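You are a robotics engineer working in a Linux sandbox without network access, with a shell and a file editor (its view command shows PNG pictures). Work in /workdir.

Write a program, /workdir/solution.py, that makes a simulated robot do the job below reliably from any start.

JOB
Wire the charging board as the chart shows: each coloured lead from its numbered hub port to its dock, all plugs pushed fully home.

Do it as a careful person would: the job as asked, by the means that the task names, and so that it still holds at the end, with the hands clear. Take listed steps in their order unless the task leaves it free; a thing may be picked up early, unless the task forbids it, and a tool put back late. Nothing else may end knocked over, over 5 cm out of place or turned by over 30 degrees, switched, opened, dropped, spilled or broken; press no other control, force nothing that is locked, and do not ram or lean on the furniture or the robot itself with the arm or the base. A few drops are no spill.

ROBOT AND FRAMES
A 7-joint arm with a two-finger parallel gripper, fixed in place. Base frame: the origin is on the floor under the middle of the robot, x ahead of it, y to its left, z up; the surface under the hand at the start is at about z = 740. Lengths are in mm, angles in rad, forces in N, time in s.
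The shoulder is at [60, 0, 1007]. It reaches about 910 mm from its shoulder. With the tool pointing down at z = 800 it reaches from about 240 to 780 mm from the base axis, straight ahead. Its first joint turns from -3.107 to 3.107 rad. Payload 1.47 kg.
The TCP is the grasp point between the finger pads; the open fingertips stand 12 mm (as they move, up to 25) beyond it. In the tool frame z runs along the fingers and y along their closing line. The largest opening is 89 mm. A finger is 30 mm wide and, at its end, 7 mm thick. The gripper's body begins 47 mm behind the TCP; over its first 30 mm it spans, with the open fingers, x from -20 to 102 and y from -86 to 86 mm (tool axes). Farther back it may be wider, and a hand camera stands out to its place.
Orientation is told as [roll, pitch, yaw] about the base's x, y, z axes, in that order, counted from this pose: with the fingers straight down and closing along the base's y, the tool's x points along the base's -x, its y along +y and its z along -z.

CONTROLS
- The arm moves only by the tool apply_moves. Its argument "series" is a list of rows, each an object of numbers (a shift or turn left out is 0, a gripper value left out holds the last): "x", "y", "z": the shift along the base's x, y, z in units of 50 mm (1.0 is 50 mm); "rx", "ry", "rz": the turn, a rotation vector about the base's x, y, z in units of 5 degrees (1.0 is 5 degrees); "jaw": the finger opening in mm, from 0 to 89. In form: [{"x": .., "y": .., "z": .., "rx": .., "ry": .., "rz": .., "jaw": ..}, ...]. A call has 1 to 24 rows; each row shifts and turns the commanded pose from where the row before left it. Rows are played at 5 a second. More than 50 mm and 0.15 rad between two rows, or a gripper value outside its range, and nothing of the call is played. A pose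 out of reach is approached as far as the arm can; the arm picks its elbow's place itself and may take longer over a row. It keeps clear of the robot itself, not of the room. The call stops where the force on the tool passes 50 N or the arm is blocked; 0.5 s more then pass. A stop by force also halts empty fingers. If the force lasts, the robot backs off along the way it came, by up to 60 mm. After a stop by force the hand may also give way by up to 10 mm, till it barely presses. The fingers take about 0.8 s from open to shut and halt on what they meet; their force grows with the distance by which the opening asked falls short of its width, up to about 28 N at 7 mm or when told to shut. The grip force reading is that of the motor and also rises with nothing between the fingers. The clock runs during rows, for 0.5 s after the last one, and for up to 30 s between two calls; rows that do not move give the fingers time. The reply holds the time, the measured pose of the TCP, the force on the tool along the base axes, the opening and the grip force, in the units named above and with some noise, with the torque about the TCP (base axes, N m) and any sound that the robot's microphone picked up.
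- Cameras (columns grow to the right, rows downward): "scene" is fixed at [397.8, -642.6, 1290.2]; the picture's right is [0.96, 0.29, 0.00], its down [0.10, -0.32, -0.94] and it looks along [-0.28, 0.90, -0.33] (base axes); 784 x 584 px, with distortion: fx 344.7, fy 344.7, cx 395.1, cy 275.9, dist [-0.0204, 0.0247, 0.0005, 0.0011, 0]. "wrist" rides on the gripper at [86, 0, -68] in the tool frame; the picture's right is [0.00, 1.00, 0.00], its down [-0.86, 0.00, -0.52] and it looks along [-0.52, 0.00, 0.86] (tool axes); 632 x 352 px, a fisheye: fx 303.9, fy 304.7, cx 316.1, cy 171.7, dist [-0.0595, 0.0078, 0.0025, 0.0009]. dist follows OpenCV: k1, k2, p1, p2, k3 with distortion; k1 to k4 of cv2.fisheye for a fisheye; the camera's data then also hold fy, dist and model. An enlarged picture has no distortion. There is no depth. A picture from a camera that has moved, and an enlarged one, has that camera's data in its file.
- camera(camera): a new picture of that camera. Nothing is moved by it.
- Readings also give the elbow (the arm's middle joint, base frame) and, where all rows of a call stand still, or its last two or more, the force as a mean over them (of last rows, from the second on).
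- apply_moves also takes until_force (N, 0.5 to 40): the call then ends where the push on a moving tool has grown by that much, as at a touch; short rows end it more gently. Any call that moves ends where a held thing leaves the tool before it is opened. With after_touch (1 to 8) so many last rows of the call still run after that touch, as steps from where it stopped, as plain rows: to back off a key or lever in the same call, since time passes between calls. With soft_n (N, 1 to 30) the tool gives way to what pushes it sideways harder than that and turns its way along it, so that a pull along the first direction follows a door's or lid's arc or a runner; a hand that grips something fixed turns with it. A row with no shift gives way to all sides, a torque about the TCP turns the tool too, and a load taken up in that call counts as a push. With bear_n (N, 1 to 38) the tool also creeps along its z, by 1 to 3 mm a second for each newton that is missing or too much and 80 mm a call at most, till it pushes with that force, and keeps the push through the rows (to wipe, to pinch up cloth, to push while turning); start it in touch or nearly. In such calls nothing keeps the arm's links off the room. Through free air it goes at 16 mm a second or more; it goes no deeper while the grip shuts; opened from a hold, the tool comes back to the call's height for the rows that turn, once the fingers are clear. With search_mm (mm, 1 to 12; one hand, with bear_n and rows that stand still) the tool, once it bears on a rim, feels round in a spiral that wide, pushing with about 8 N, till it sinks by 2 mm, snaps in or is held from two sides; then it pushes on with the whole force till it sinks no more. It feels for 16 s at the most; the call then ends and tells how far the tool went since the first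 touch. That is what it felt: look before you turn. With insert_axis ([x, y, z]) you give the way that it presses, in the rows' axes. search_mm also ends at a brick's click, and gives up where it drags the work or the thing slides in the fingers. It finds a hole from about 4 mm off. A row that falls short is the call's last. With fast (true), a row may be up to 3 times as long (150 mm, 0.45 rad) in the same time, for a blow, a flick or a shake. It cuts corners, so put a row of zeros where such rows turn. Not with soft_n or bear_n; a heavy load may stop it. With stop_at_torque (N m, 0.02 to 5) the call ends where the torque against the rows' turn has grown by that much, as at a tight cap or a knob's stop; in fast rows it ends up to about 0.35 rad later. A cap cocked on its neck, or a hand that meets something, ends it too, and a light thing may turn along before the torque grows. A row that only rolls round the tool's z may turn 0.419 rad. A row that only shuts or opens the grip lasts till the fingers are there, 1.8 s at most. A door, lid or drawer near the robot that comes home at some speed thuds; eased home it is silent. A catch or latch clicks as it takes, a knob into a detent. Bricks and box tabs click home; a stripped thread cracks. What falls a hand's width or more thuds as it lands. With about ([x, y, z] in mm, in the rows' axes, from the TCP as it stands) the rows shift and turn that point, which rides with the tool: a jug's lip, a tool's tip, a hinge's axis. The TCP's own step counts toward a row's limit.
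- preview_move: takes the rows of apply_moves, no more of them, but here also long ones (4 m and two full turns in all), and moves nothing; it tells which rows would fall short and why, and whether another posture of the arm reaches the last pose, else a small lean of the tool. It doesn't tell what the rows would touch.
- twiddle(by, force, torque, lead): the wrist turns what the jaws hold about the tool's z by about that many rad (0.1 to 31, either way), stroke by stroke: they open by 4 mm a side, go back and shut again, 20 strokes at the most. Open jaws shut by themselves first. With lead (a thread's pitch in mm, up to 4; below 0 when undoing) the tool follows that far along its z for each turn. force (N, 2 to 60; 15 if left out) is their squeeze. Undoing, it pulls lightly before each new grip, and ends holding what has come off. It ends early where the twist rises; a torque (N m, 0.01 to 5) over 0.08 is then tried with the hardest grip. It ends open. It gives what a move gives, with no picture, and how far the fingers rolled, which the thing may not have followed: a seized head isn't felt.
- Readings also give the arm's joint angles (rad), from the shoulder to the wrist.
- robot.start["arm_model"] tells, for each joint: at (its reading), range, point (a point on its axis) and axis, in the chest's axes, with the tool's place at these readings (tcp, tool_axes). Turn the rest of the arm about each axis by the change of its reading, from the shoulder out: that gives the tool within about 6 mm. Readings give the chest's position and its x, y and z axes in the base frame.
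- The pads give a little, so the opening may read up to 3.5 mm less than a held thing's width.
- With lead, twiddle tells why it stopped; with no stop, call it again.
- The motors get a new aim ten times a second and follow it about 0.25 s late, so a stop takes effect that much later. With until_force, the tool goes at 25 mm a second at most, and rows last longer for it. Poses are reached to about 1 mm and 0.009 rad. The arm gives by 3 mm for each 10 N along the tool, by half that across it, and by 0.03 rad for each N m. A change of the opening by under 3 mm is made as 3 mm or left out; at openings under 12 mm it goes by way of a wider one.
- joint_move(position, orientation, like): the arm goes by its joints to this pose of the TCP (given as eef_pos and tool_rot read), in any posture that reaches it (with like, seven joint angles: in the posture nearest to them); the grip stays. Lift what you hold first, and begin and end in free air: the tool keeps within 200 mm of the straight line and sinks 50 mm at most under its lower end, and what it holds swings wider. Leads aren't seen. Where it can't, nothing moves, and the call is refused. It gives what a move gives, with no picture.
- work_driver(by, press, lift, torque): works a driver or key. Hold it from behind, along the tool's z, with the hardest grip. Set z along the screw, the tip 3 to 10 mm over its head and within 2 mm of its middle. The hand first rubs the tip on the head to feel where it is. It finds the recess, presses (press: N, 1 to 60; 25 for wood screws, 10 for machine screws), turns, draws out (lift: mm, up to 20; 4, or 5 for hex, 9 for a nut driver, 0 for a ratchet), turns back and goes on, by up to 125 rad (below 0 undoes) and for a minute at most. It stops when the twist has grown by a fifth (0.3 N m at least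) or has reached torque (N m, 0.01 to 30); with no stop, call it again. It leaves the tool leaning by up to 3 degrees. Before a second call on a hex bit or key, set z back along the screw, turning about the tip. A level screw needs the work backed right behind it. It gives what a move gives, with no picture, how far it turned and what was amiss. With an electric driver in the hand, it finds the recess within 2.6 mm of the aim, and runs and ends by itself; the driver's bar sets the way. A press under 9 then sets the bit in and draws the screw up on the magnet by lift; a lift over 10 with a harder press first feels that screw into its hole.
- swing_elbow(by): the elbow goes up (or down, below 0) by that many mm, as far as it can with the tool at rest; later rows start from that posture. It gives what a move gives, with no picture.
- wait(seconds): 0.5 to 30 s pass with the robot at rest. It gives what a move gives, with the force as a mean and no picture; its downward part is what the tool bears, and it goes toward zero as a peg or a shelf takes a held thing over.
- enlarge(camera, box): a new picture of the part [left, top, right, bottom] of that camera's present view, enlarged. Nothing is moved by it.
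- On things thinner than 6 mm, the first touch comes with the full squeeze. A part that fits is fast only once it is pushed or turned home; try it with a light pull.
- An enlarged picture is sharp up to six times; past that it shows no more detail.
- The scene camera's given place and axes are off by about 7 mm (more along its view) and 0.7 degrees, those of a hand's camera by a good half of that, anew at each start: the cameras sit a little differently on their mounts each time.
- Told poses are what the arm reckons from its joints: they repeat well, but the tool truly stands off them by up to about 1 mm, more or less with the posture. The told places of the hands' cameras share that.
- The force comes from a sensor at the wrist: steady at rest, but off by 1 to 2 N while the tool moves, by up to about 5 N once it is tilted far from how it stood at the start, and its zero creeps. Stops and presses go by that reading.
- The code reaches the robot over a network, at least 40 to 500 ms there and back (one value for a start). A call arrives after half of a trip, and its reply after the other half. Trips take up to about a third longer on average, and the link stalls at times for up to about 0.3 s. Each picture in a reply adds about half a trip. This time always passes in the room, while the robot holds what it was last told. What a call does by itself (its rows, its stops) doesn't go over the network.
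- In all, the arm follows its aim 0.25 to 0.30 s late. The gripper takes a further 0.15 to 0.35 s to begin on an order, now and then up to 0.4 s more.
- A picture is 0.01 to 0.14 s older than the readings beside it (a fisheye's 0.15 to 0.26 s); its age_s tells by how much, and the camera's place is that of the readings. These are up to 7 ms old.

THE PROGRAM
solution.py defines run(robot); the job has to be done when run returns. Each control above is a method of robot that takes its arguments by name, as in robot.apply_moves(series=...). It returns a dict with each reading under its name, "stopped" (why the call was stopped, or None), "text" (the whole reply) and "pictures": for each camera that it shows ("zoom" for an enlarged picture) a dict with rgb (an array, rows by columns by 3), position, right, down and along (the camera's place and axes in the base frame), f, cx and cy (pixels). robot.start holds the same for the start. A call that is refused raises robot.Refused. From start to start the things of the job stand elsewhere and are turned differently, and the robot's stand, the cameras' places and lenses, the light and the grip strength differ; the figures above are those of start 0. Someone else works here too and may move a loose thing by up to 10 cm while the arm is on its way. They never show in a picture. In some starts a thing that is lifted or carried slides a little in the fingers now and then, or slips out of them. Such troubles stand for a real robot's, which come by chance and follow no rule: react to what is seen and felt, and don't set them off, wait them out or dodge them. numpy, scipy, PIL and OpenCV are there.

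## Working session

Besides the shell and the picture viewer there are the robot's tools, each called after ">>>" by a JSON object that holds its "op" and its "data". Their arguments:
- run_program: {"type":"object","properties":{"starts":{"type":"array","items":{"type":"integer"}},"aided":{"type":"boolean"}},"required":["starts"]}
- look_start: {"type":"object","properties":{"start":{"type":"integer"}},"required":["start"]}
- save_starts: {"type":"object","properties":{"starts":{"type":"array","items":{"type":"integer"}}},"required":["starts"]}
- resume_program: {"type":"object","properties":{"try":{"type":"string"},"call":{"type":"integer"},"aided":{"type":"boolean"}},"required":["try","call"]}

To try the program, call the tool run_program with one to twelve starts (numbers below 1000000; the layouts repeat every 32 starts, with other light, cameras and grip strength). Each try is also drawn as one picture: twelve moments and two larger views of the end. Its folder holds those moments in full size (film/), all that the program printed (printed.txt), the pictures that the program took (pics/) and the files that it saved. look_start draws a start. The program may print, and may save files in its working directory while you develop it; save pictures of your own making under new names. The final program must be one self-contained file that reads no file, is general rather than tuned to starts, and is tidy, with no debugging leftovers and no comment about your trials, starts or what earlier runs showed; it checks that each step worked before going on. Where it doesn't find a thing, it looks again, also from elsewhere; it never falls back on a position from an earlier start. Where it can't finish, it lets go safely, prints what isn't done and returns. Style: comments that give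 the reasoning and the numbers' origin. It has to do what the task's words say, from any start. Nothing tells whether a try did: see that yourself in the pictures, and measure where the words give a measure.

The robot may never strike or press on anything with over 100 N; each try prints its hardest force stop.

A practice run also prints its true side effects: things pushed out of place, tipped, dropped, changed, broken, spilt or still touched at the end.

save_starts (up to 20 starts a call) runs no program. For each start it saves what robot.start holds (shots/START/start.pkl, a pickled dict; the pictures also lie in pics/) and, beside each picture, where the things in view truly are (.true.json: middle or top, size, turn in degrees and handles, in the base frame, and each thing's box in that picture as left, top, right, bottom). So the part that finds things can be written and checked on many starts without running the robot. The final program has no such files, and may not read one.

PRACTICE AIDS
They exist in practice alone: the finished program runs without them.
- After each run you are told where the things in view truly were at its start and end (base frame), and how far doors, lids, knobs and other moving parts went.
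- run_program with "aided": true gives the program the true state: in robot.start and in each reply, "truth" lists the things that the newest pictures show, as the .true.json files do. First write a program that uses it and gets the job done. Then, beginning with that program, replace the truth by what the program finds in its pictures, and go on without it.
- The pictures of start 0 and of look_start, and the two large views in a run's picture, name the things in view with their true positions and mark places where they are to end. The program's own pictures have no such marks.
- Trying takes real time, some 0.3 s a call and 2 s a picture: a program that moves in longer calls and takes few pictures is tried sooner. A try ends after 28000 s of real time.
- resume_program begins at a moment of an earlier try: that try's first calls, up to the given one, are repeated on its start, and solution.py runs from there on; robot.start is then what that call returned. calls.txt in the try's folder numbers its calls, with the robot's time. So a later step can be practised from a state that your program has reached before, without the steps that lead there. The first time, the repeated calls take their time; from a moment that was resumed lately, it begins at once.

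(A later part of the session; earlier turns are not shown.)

View /workdir/dev/sheet_wrist_0.jpg

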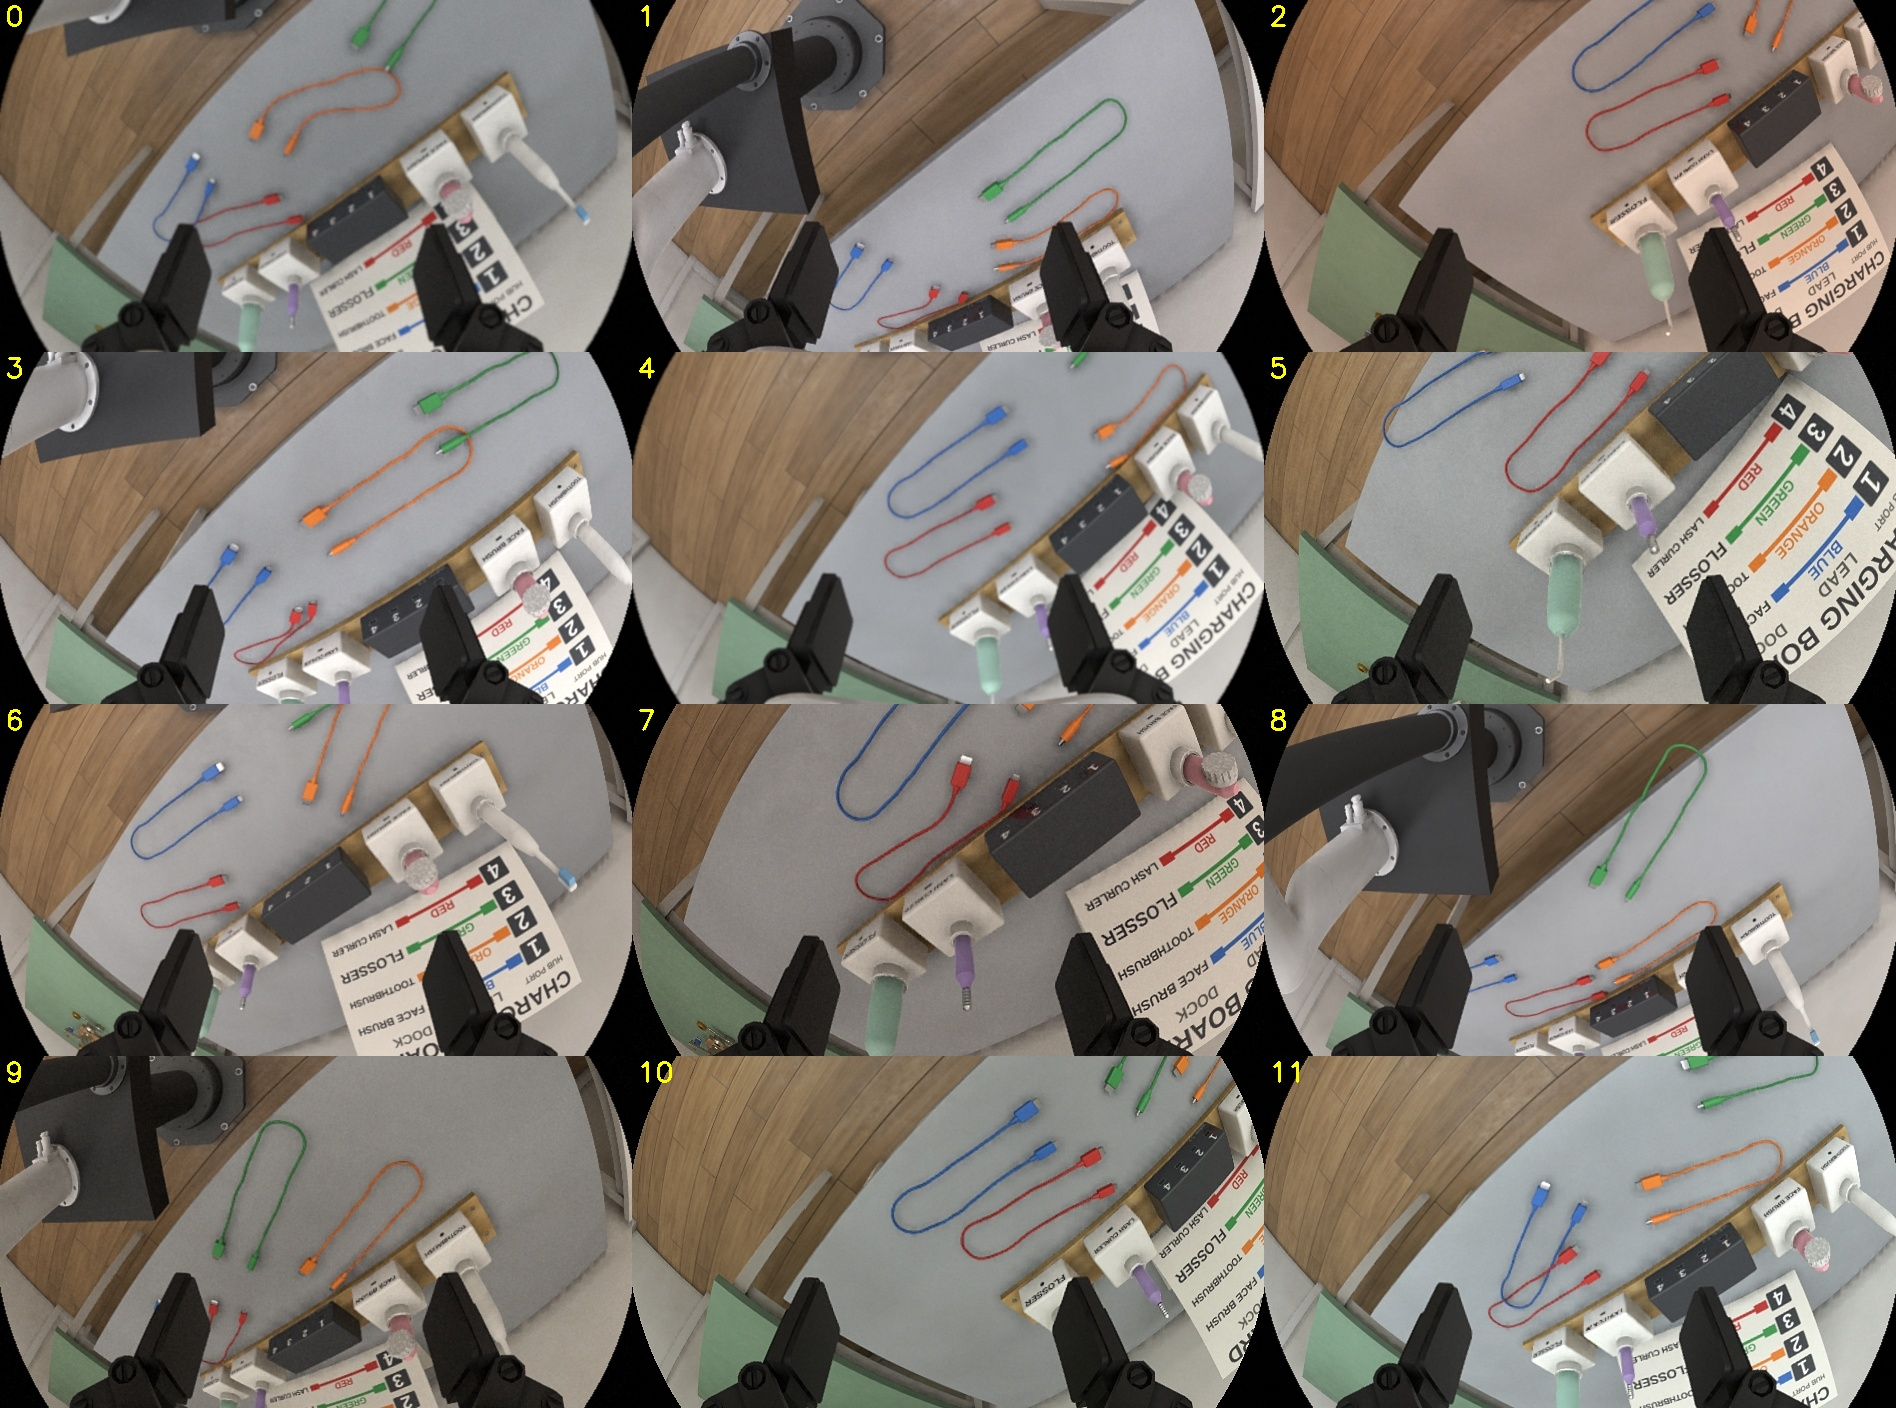

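View /workdir/dev/sheet_scene_0.jpg

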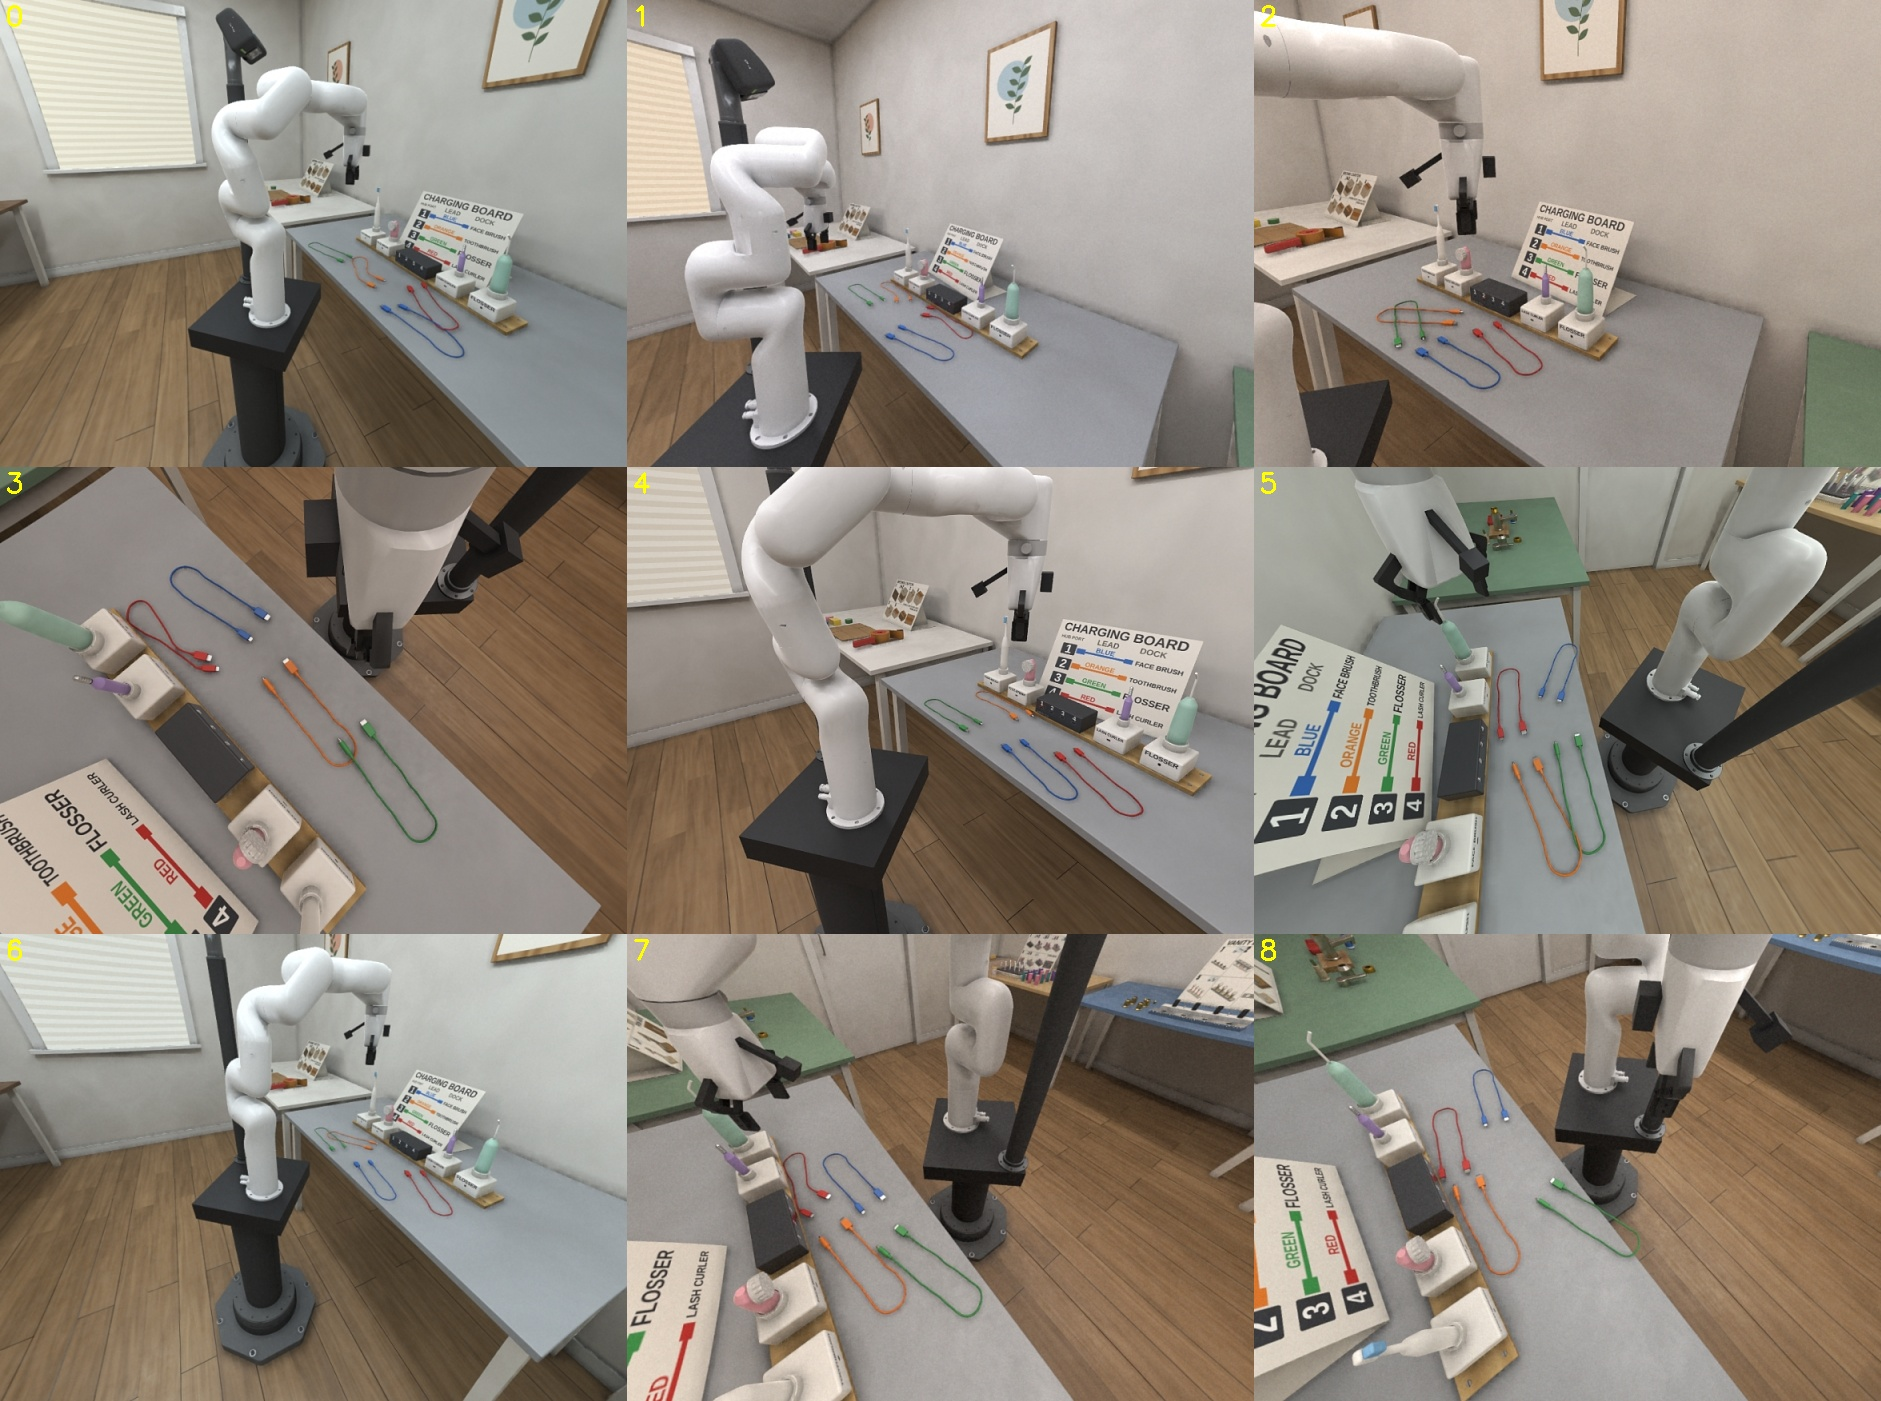

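View /workdir/dev/sheet_scene_1.jpg

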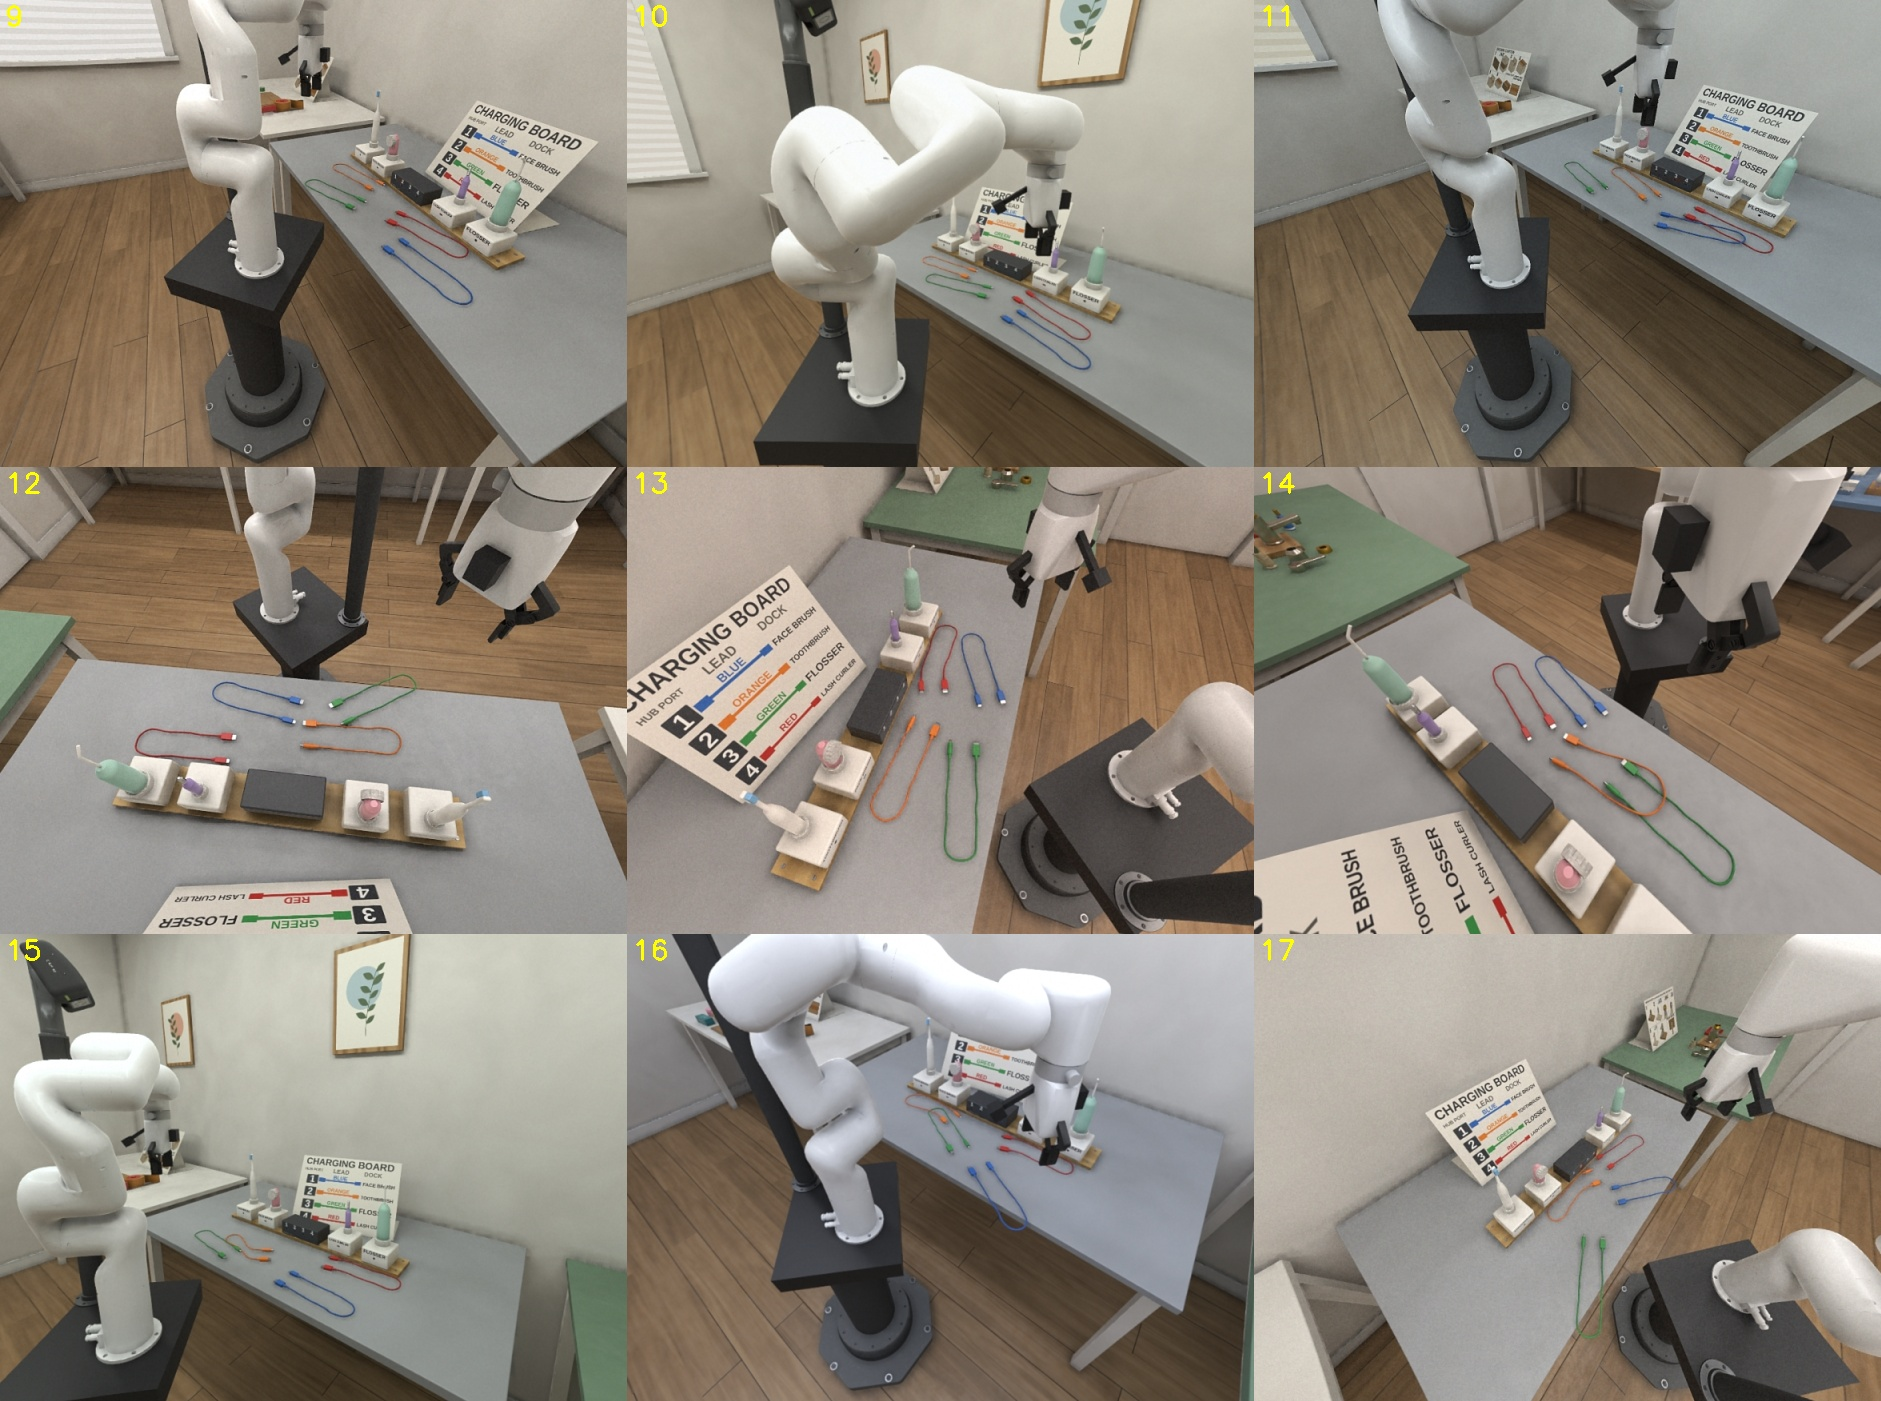

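View /workdir/dev/sheet_scene_2.jpg

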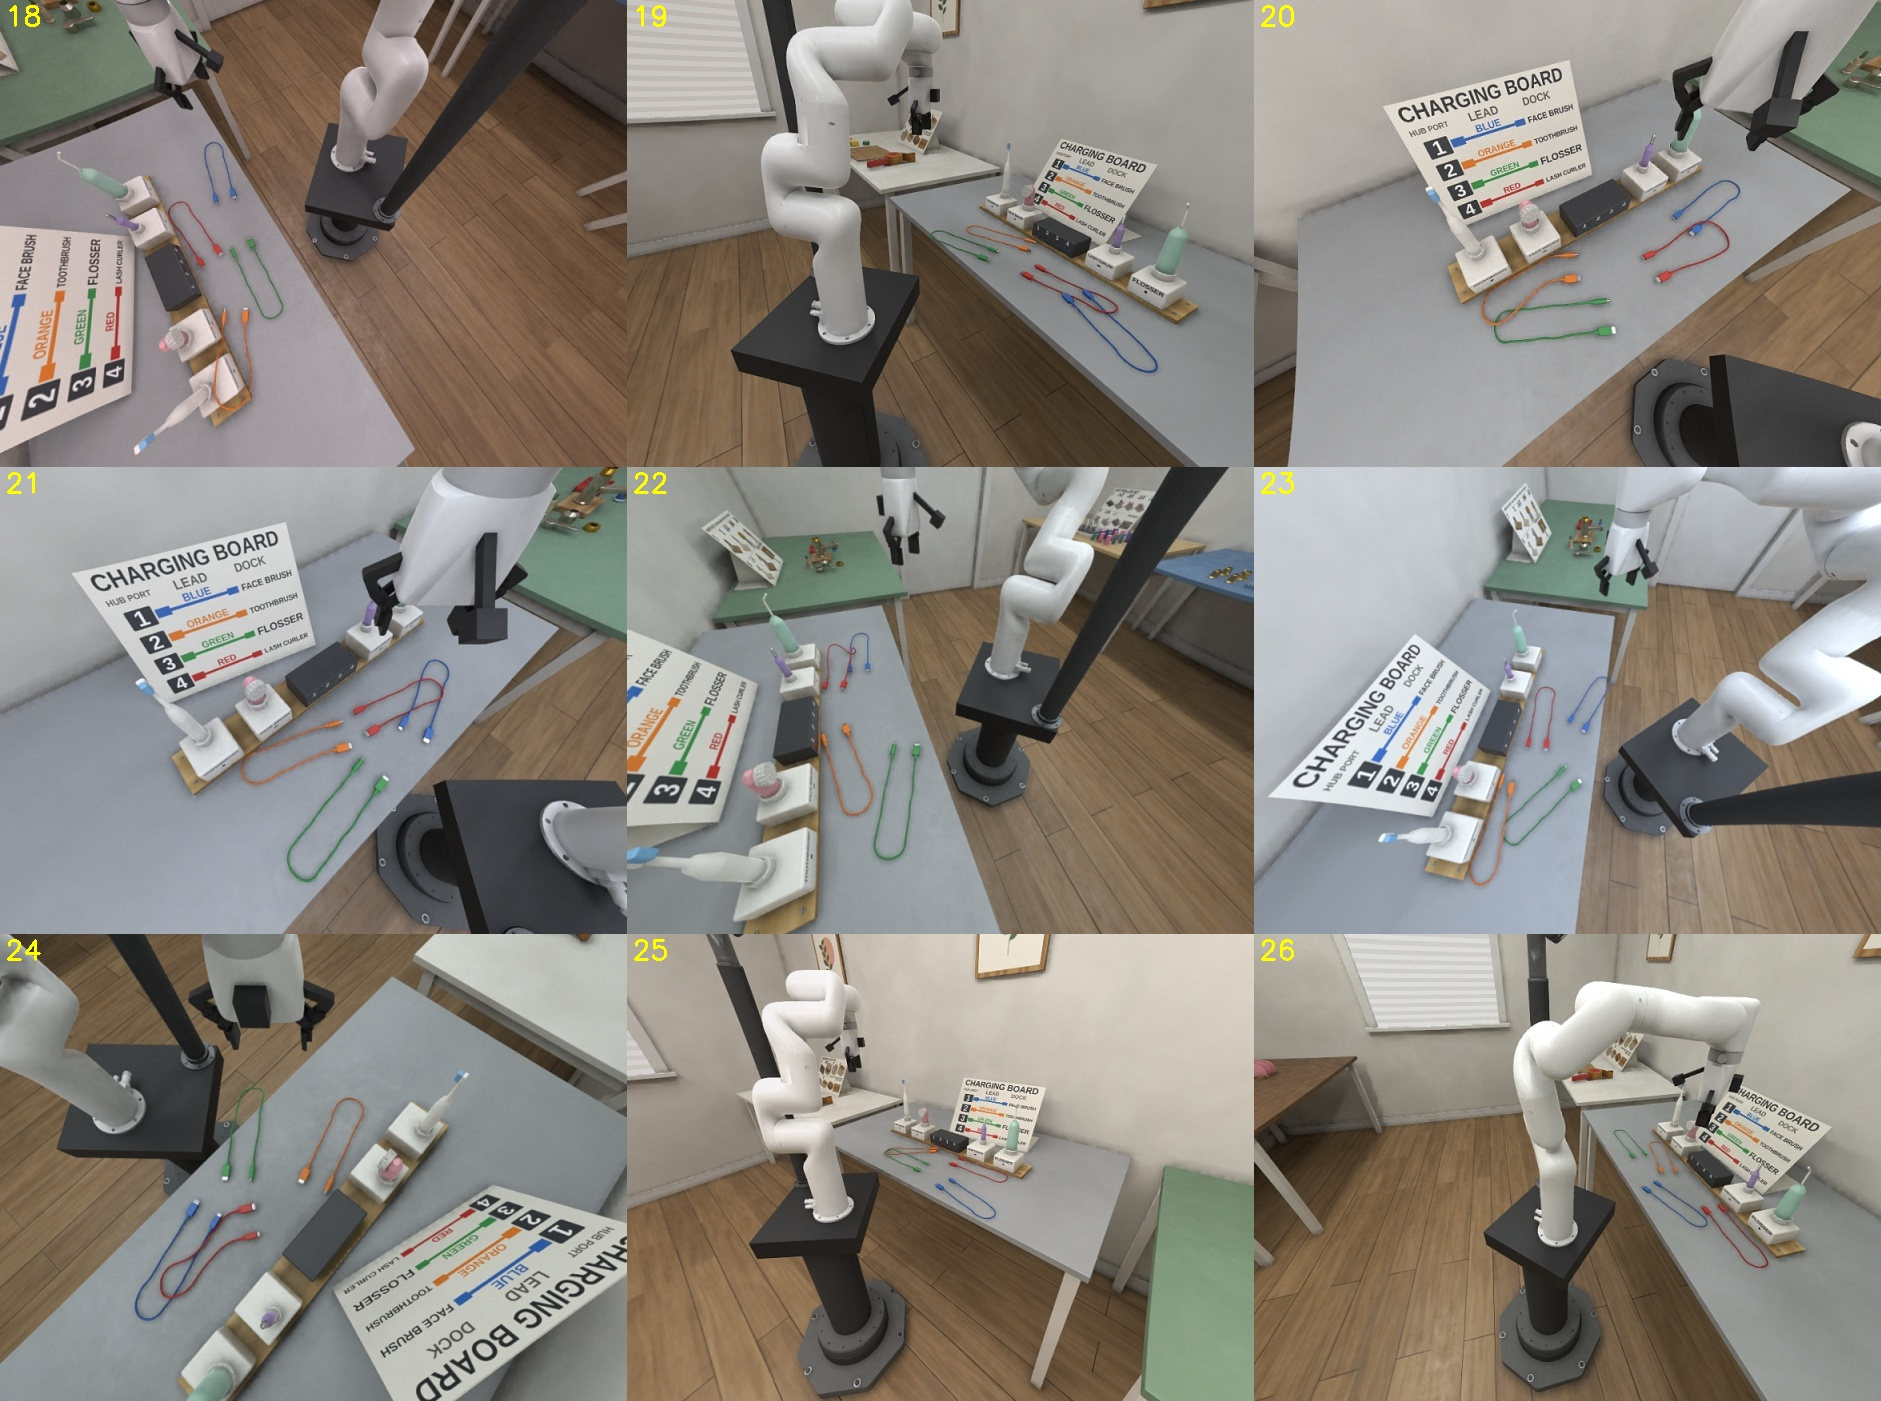

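View /workdir/dev/sheet_scene_3.jpg

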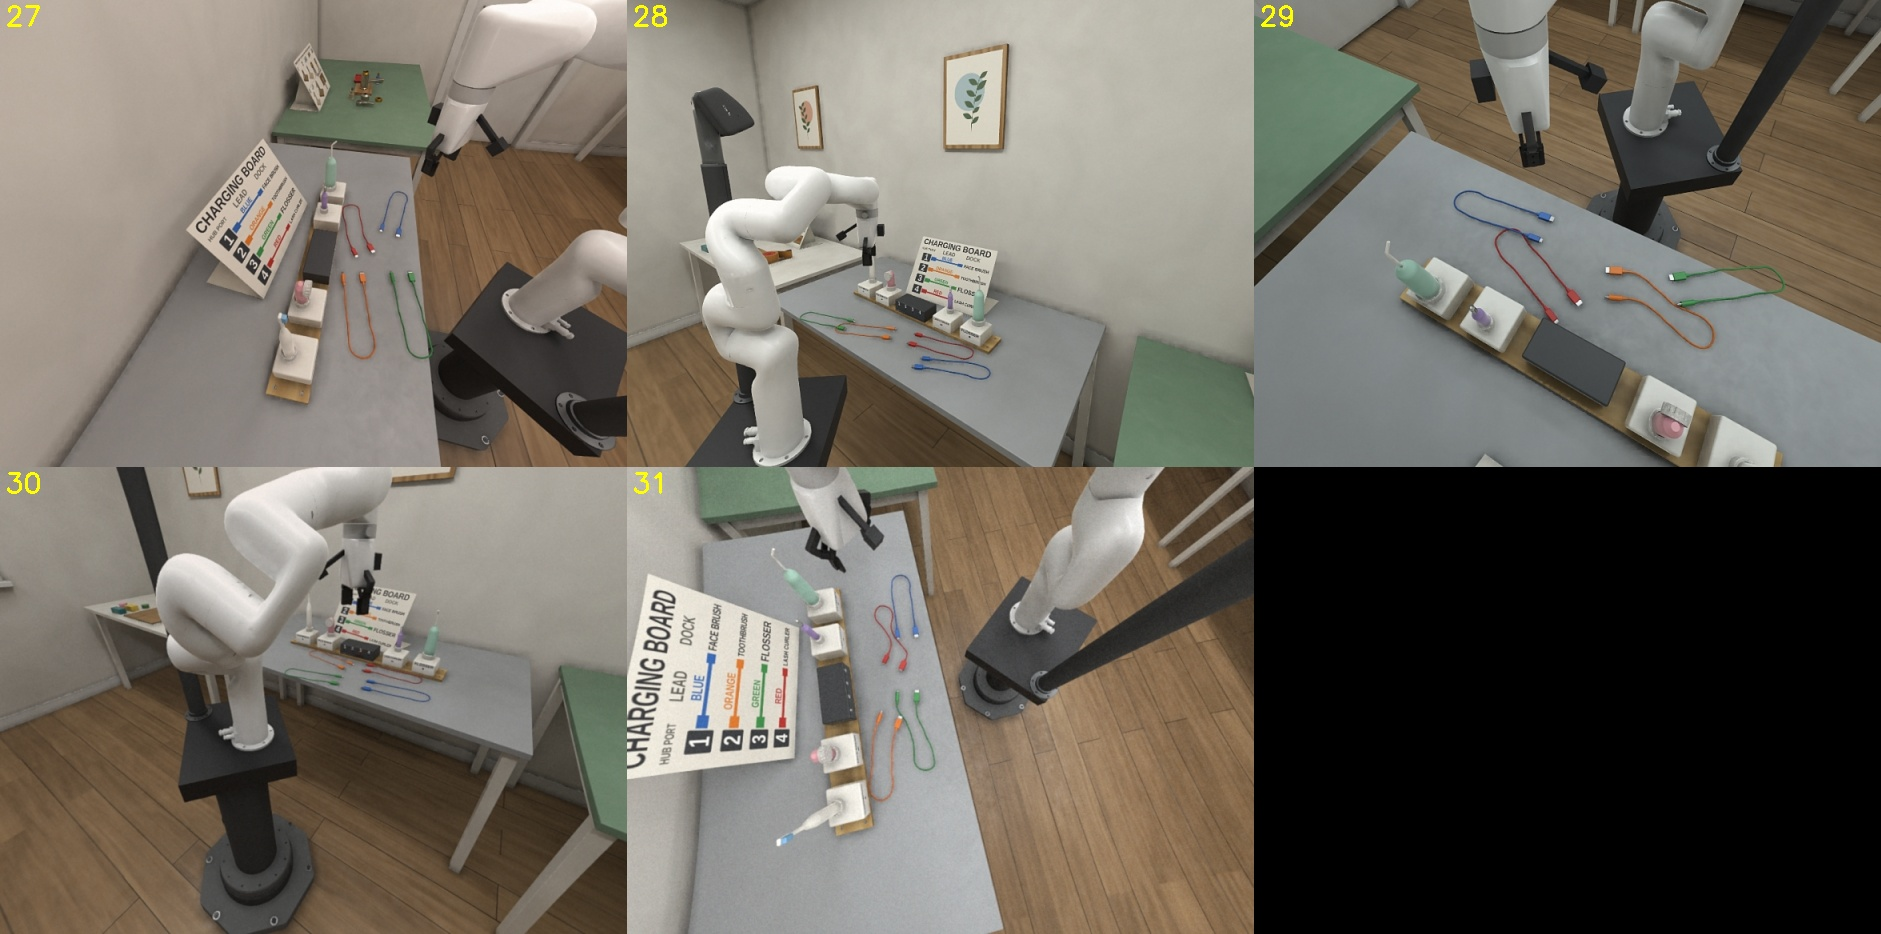

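```bash
cd /workdir; cat > dev/base.py <<'E'
import numpy as np, cv2, pickle, time
from scipy.spatial.transform import Rotation as Rot
R0=np.diag([-1.,1,-1])
def rmat(rpy): return Rot.from_euler('xyz',rpy).as_matrix()@R0
def toolR(yaw,tilt=0.):
    return Rot.from_euler('ZY',[yaw,-tilt]).as_matrix()@R0
class Arm:
    def __init__(s,robot):
        s.r=robot; s.last=robot.start
        s.p=np.array(robot.start['eef_pos'],float); s.R=rmat(robot.start['tool_rot']); s.n=0
    def rows(s,p,R,step=45,ang=.13):
        d=np.array(p,float)-s.p; w=Rot.from_matrix(R@s.R.T).as_rotvec()
        n=int(max(1,np.ceil(np.linalg.norm(d)/step),np.ceil(np.linalg.norm(w)/ang)))
        d=d/n/50; w=np.degrees(w)/n/5
        return [dict(x=d[0],y=d[1],z=d[2],rx=w[0],ry=w[1],rz=w[2]) for _ in range(n)]
    def go(s,p,R=None,jaw=None,step=45,still=0,**k):
        R=s.R if R is None else R
        rows=s.rows(p,R,step)+[{} for _ in range(still)]
        rows=[{a:float(b) for a,b in r.items()} or {'x':0.} for r in rows]
        if jaw is not None: rows[0]['jaw']=jaw
        t=time.time()
        for i in range(0,len(rows),24):
            s.last=s.r.apply_moves(series=rows[i:i+24],**k)
        print('go',np.round(p,1),'->',s.last['eef_pos'],s.last['tool_rot'],s.last['force'],s.last['stopped'],list(s.last.get('pictures',{})),round(time.time()-t,2))
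        s.p=np.array(p,float); s.R=R
        return s.last
    def save(s,name,rep):
        pickle.dump(rep,open(f'{name}.pkl','wb'))
E
cat dev/base.py > solution.py; cat >> solution.py <<'E'
def run(robot):
    a=Arm(robot)
    fb=np.array([401,556,0.]); tb=np.array([316,655,0.])
    u=(fb-tb)/np.linalg.norm(fb-tb); n=np.array([-u[1],u[0],0]); yaw=np.arctan2(n[1],n[0])
    print(u,n,yaw)
    hub=fb+u*170
    Z=np.array([0,0,1.])
    r=a.go(hub-n*200+Z*1050,toolR(yaw)); print(r['text']); a.save('over',r)
    r=a.go(hub-n*130+Z*900,toolR(yaw,.45)); a.save('over2',r)
    for i,o in enumerate([-300,-170,0,170,300]):
        r=a.go(hub+u*o-n*110+Z*830,toolR(yaw,.5)); a.save(f'near{i}',r)
        z=robot.enlarge(camera='wrist',box=[166,88,466,256]); a.save(f'zoom{i}',z)
        if i==0: print(z['text'],{k:(v if k!='rgb' else v.shape) for k,v in z['pictures']['zoom'].items()})
    r=a.go(hub-n*200+Z*900,toolR(yaw,0),jaw=17,still=4); a.save('shut',r)
    z=robot.enlarge(camera='scene',box=[380,150,560,380]); a.save('zs',z)
E
```

```text
(no output)
```

>>> {"op": "run_program", "data": {"starts": [0], "aided": true}}

```text
start 0: the program ran to its end; ended at 18 s after 14 calls; force stops 0; side effects: none; picture: runs/004_start0/film.png
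truly, at the start (base frame, mm): blue lead middle [528.0, 60.0, 743.0]; blue plug middle [402.0, 128.0, 745.0], turned 54.0 degrees; blue plug middle [454.0, 152.0, 745.0], turned 61.0 degrees; orange lead middle [287.0, 382.0, 743.0]; orange plug middle [340.0, 255.0, 745.0], turned -118.0 degrees; orange plug middle [368.0, 308.0, 746.0], turned -118.0 degrees; green lead middle [96.0, 504.0, 743.0]; green plug middle [193.0, 412.0, 745.0], turned -121.0 degrees; green plug middle [224.0, 464.0, 746.0], turned -121.0 degrees; red lead middle [548.0, 169.0, 744.0]; red plug middle [477.0, 269.0, 745.0], turned 18.0 degrees; red plug middle [525.0, 308.0, 745.0], turned 18.0 degrees; face brush middle [401.0, 556.0, 853.0], turned -48.0 degrees; travel toothbrush middle [316.0, 655.0, 915.0], turned -48.0 degrees
truly, at the end (base frame, mm): blue lead middle [528.0, 60.0, 743.0]; blue plug middle [402.0, 128.0, 745.0], turned 54.0 degrees; blue plug middle [454.0, 152.0, 745.0], turned 61.0 degrees; orange lead middle [287.0, 382.0, 743.0]; orange plug middle [340.0, 255.0, 745.0], turned -118.0 degrees; orange plug middle [368.0, 308.0, 746.0], turned -118.0 degrees; green lead middle [96.0, 504.0, 743.0]; green plug middle [193.0, 412.0, 745.0], turned -121.0 degrees; green plug middle [224.0, 464.0, 746.0], turned -121.0 degrees; red lead middle [548.0, 169.0, 744.0]; red plug middle [477.0, 269.0, 745.0], turned 18.0 degrees; red plug middle [525.0, 308.0, 745.0], turned 18.0 degrees; face brush middle [401.0, 556.0, 853.0], turned -48.0 degrees; lash curler middle [630.0, 306.0, 864.0], turned -48.0 degrees; travel toothbrush middle [316.0, 655.0, 915.0], turned -48.0 degrees; water flosser middle [717.0, 209.0, 907.0], turned -48.0 degrees
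[ 0.65142228 -0.75871537  0.        ] [0.75871537 0.65142228 0.        ] 0.7094575271315536
go [ 360.   296.7 1050. ] -> [360.7, 296.1, 1050.3] [0.0, 0.002, 0.708] [0.0, 0.4, 0.3] None [] 1.95
clock: 1.9
eef_pos: [360.7, 296.1, 1050.3]
tool_rot: [0.0, 0.002, 0.708]
force: [0.0, 0.4, 0.3]
torque: [-0.06, -0.01, 0.0]
grip_width: 88.8
finger_force: 0.0
joint angles: [1.049, -0.199, -0.244, 2.007, -0.049, 1.33, -3.03]
elbow: [67.0, -13.1, 1304.0]
joints allow a turn about the tool's z of: [6.109, 0.0]
chest position: [-0.0, -0.1, 1007.0]
chest axes: [[1.0, 0.0, 0.0], [0.0, 1.0, 0.0], [0.0, 0.0, 1.0]]
go [413.1 342.3 900. ] -> [413.1, 342.1, 900.9] [0.0, -0.445, 0.707] [-0.8, -0.2, 0.0] None [] 1.4
go [232.9 583.  830. ] -> [233.1, 583.5, 830.2] [-0.004, -0.505, 0.705] [-0.6, 0.1, 0.5] None [] 2.42
1.83 times; it has an f, cx and cy of its own {'position': array([150.2, 512.9, 847.9]), 'right': array([-6.494e-01,  7.605e-01, -3.000e-04]), 'down': array([0.3805, 0.3253, 0.8658]), 'along': array([ 0.6585,  0.5621, -0.5005]), 'f': 556.7, 'cx': 316.1, 'cy': 315.2, 'age_s': 0.205, 'rgb': (632, 632, 3)}
go [317.5 484.3 830. ] -> [317.0, 484.3, 830.1] [0.0, -0.504, 0.705] [-0.4, 0.2, 0.0] None [] 1.44
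go [428.3 355.4 830. ] -> [428.2, 355.0, 830.8] [0.002, -0.503, 0.709] [-0.8, 0.3, 0.3] None [] 1.85
go [539.  226.4 830. ] -> [538.6, 227.4, 830.3] [0.002, -0.503, 0.709] [-1.0, 0.2, 0.2] None [] 1.71
go [623.7 127.7 830. ] -> [623.3, 128.9, 830.4] [0.002, -0.502, 0.71] [-1.0, 0.7, -0.1] None [] 1.24
go [360.  296.7 900. ] -> [360.2, 296.7, 900.2] [0.004, 0.002, 0.708] [-0.1, 0.2, 0.1] None [] 3.77
```

```bash
cd /workdir; ls -R runs/004_start0; cat runs/004_start0/calls.txt; python3 -c "
import pickle,glob
for f in sorted(glob.glob('runs/004_start0/**/*.pkl',recursive=True)):
    d=pickle.load(open(f,'rb')); print(f,d.get('joint angles'),d.get('elbow'),[k for k in d], len(d.get('truth',[])))
"
```

```text
runs/004_start0:
calls.txt
film
film.png
near0.pkl
near1.pkl
near2.pkl
near3.pkl
near4.pkl
over.pkl
over2.pkl
pics
printed.txt
shut.pkl
solution.py
zoom0.pkl
zoom1.pkl
zoom2.pkl
zoom3.pkl
zoom4.pkl
zs.pkl

runs/004_start0/film:
00_0s.png
01_0s.png
02_6s.png
03_6s.png
04_6s.png
05_12s.png
06_12s.png
07_18s.png
08_18s.png
09_18s.png
10_18s.png
11_18s.png

runs/004_start0/pics:
000_scene.json
000_scene.png
000_wrist.json
000_wrist.png
005_zoom.json
005_zoom.png
007_zoom.json
007_zoom.png
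009_zoom.json
009_zoom.png
012_zoom.json
012_zoom.png
014_zoom.json
014_zoom.png
017_zoom.json
017_zoom.png
1 1.9 s apply_moves
2 3.4 s apply_moves
3 5.6 s apply_moves
4 5.8 s enlarge
5 7.4 s apply_moves
6 7.6 s enlarge
7 9.4 s apply_moves
8 9.6 s enlarge
9 12.1 s apply_moves
10 12.3 s enlarge
11 13.7 s apply_moves
12 14.1 s enlarge
13 18.1 s apply_moves
14 18.3 s enlarge
runs/004_start0/near0.pkl [1.447, 0.45, -0.145, 2.002, -0.698, 0.356, -1.897] [89.0, 172.2, 1248.0] ['stopped', 'text', 'clock', 'eef_pos', 'tool_rot', 'force', 'torque', 'grip_width', 'finger_force', 'joint angles', 'elbow', "joints allow a turn about the tool's z of", 'chest position', 'chest axes', 'truth', 'pictures'] 15
runs/004_start0/near1.pkl [1.258, 0.29, -0.213, 2.274, -0.796, 0.157, -2.016] [110.9, 123.0, 1273.0] ['stopped', 'text', 'clock', 'eef_pos', 'tool_rot', 'force', 'torque', 'grip_width', 'finger_force', 'joint angles', 'elbow', "joints allow a turn about the tool's z of", 'chest position', 'chest axes', 'truth', 'pictures'] 16
runs/004_start0/near2.pkl [0.658, 0.197, 0.017, 2.464, -0.595, -0.026, -2.578] [146.3, 67.0, 1283.9] ['stopped', 'text', 'clock', 'eef_pos', 'tool_rot', 'force', 'torque', 'grip_width', 'finger_force', 'joint angles', 'elbow', "joints allow a turn about the tool's z of", 'chest position', 'chest axes', 'truth', 'pictures'] 16
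runs/004_start0/near3.pkl [-0.513, 0.394, 0.82, 2.363, -0.752, 0.07, -2.909] [206.0, -38.0, 1264.2] ['stopped', 'text', 'clock', 'eef_pos', 'tool_rot', 'force', 'torque', 'grip_width', 'finger_force', 'joint angles', 'elbow', "joints allow a turn about the tool's z of", 'chest position', 'chest axes', 'truth', 'pictures'] 16
runs/004_start0/near4.pkl [-0.939, 0.813, 1.112, 2.103, -1.058, 0.393, -3.026] [233.2, -157.0, 1191.9] ['stopped', 'text', 'clock', 'eef_pos', 'tool_rot', 'force', 'torque', 'grip_width', 'finger_force', 'joint angles', 'elbow', "joints allow a turn about the tool's z of", 'chest position', 'chest axes', 'truth', 'pictures'] 15
runs/004_start0/over.pkl [1.049, -0.199, -0.244, 2.007, -0.049, 1.33, -3.03] [67.0, -13.1, 1304.0] ['stopped', 'text', 'clock', 'eef_pos', 'tool_rot', 'force', 'torque', 'grip_width', 'finger_force', 'joint angles', 'elbow', "joints allow a turn about the tool's z of", 'chest position', 'chest axes', 'truth', 'pictures'] 16
runs/004_start0/over2.pkl [1.005, -0.056, -0.241, 2.491, -0.141, 0.264, -2.958] [89.0, 22.9, 1302.2] ['stopped', 'text', 'clock', 'eef_pos', 'tool_rot', 'force', 'torque', 'grip_width', 'finger_force', 'joint angles', 'elbow', "joints allow a turn about the tool's z of", 'chest position', 'chest axes', 'truth', 'pictures'] 16
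runs/004_start0/shut.pkl [-0.892, 0.452, 1.754, 2.297, -0.531, 1.004, -2.663] [175.0, -60.9, 1275.2] ['stopped', 'text', 'clock', 'eef_pos', 'tool_rot', 'force', 'mean force', 'torque', 'grip_width', 'finger_force', 'joint angles', 'elbow', "joints allow a turn about the tool's z of", 'chest position', 'chest axes', 'truth', 'pictures'] 16
runs/004_start0/zoom0.pkl None None ['stopped', 'text', '1.83 times; it has an f, cx and cy of its own', 'truth', 'pictures'] 15
runs/004_start0/zoom1.pkl None None ['stopped', 'text', '1.83 times; it has an f, cx and cy of its own', 'truth', 'pictures'] 16
runs/004_start0/zoom2.pkl None None ['stopped', 'text', '1.83 times; it has an f, cx and cy of its own', 'truth', 'pictures'] 16
runs/004_start0/zoom3.pkl None None ['stopped', 'text', '1.83 times; it has an f, cx and cy of its own', 'truth', 'pictures'] 16
runs/004_start0/zoom4.pkl None None ['stopped', 'text', '1.83 times; it has an f, cx and cy of its own', 'truth', 'pictures'] 15
runs/004_start0/zs.pkl None None ['stopped', 'text', '2.54 times; it has an f, cx and cy of its own', 'truth', 'pictures'] 16
```

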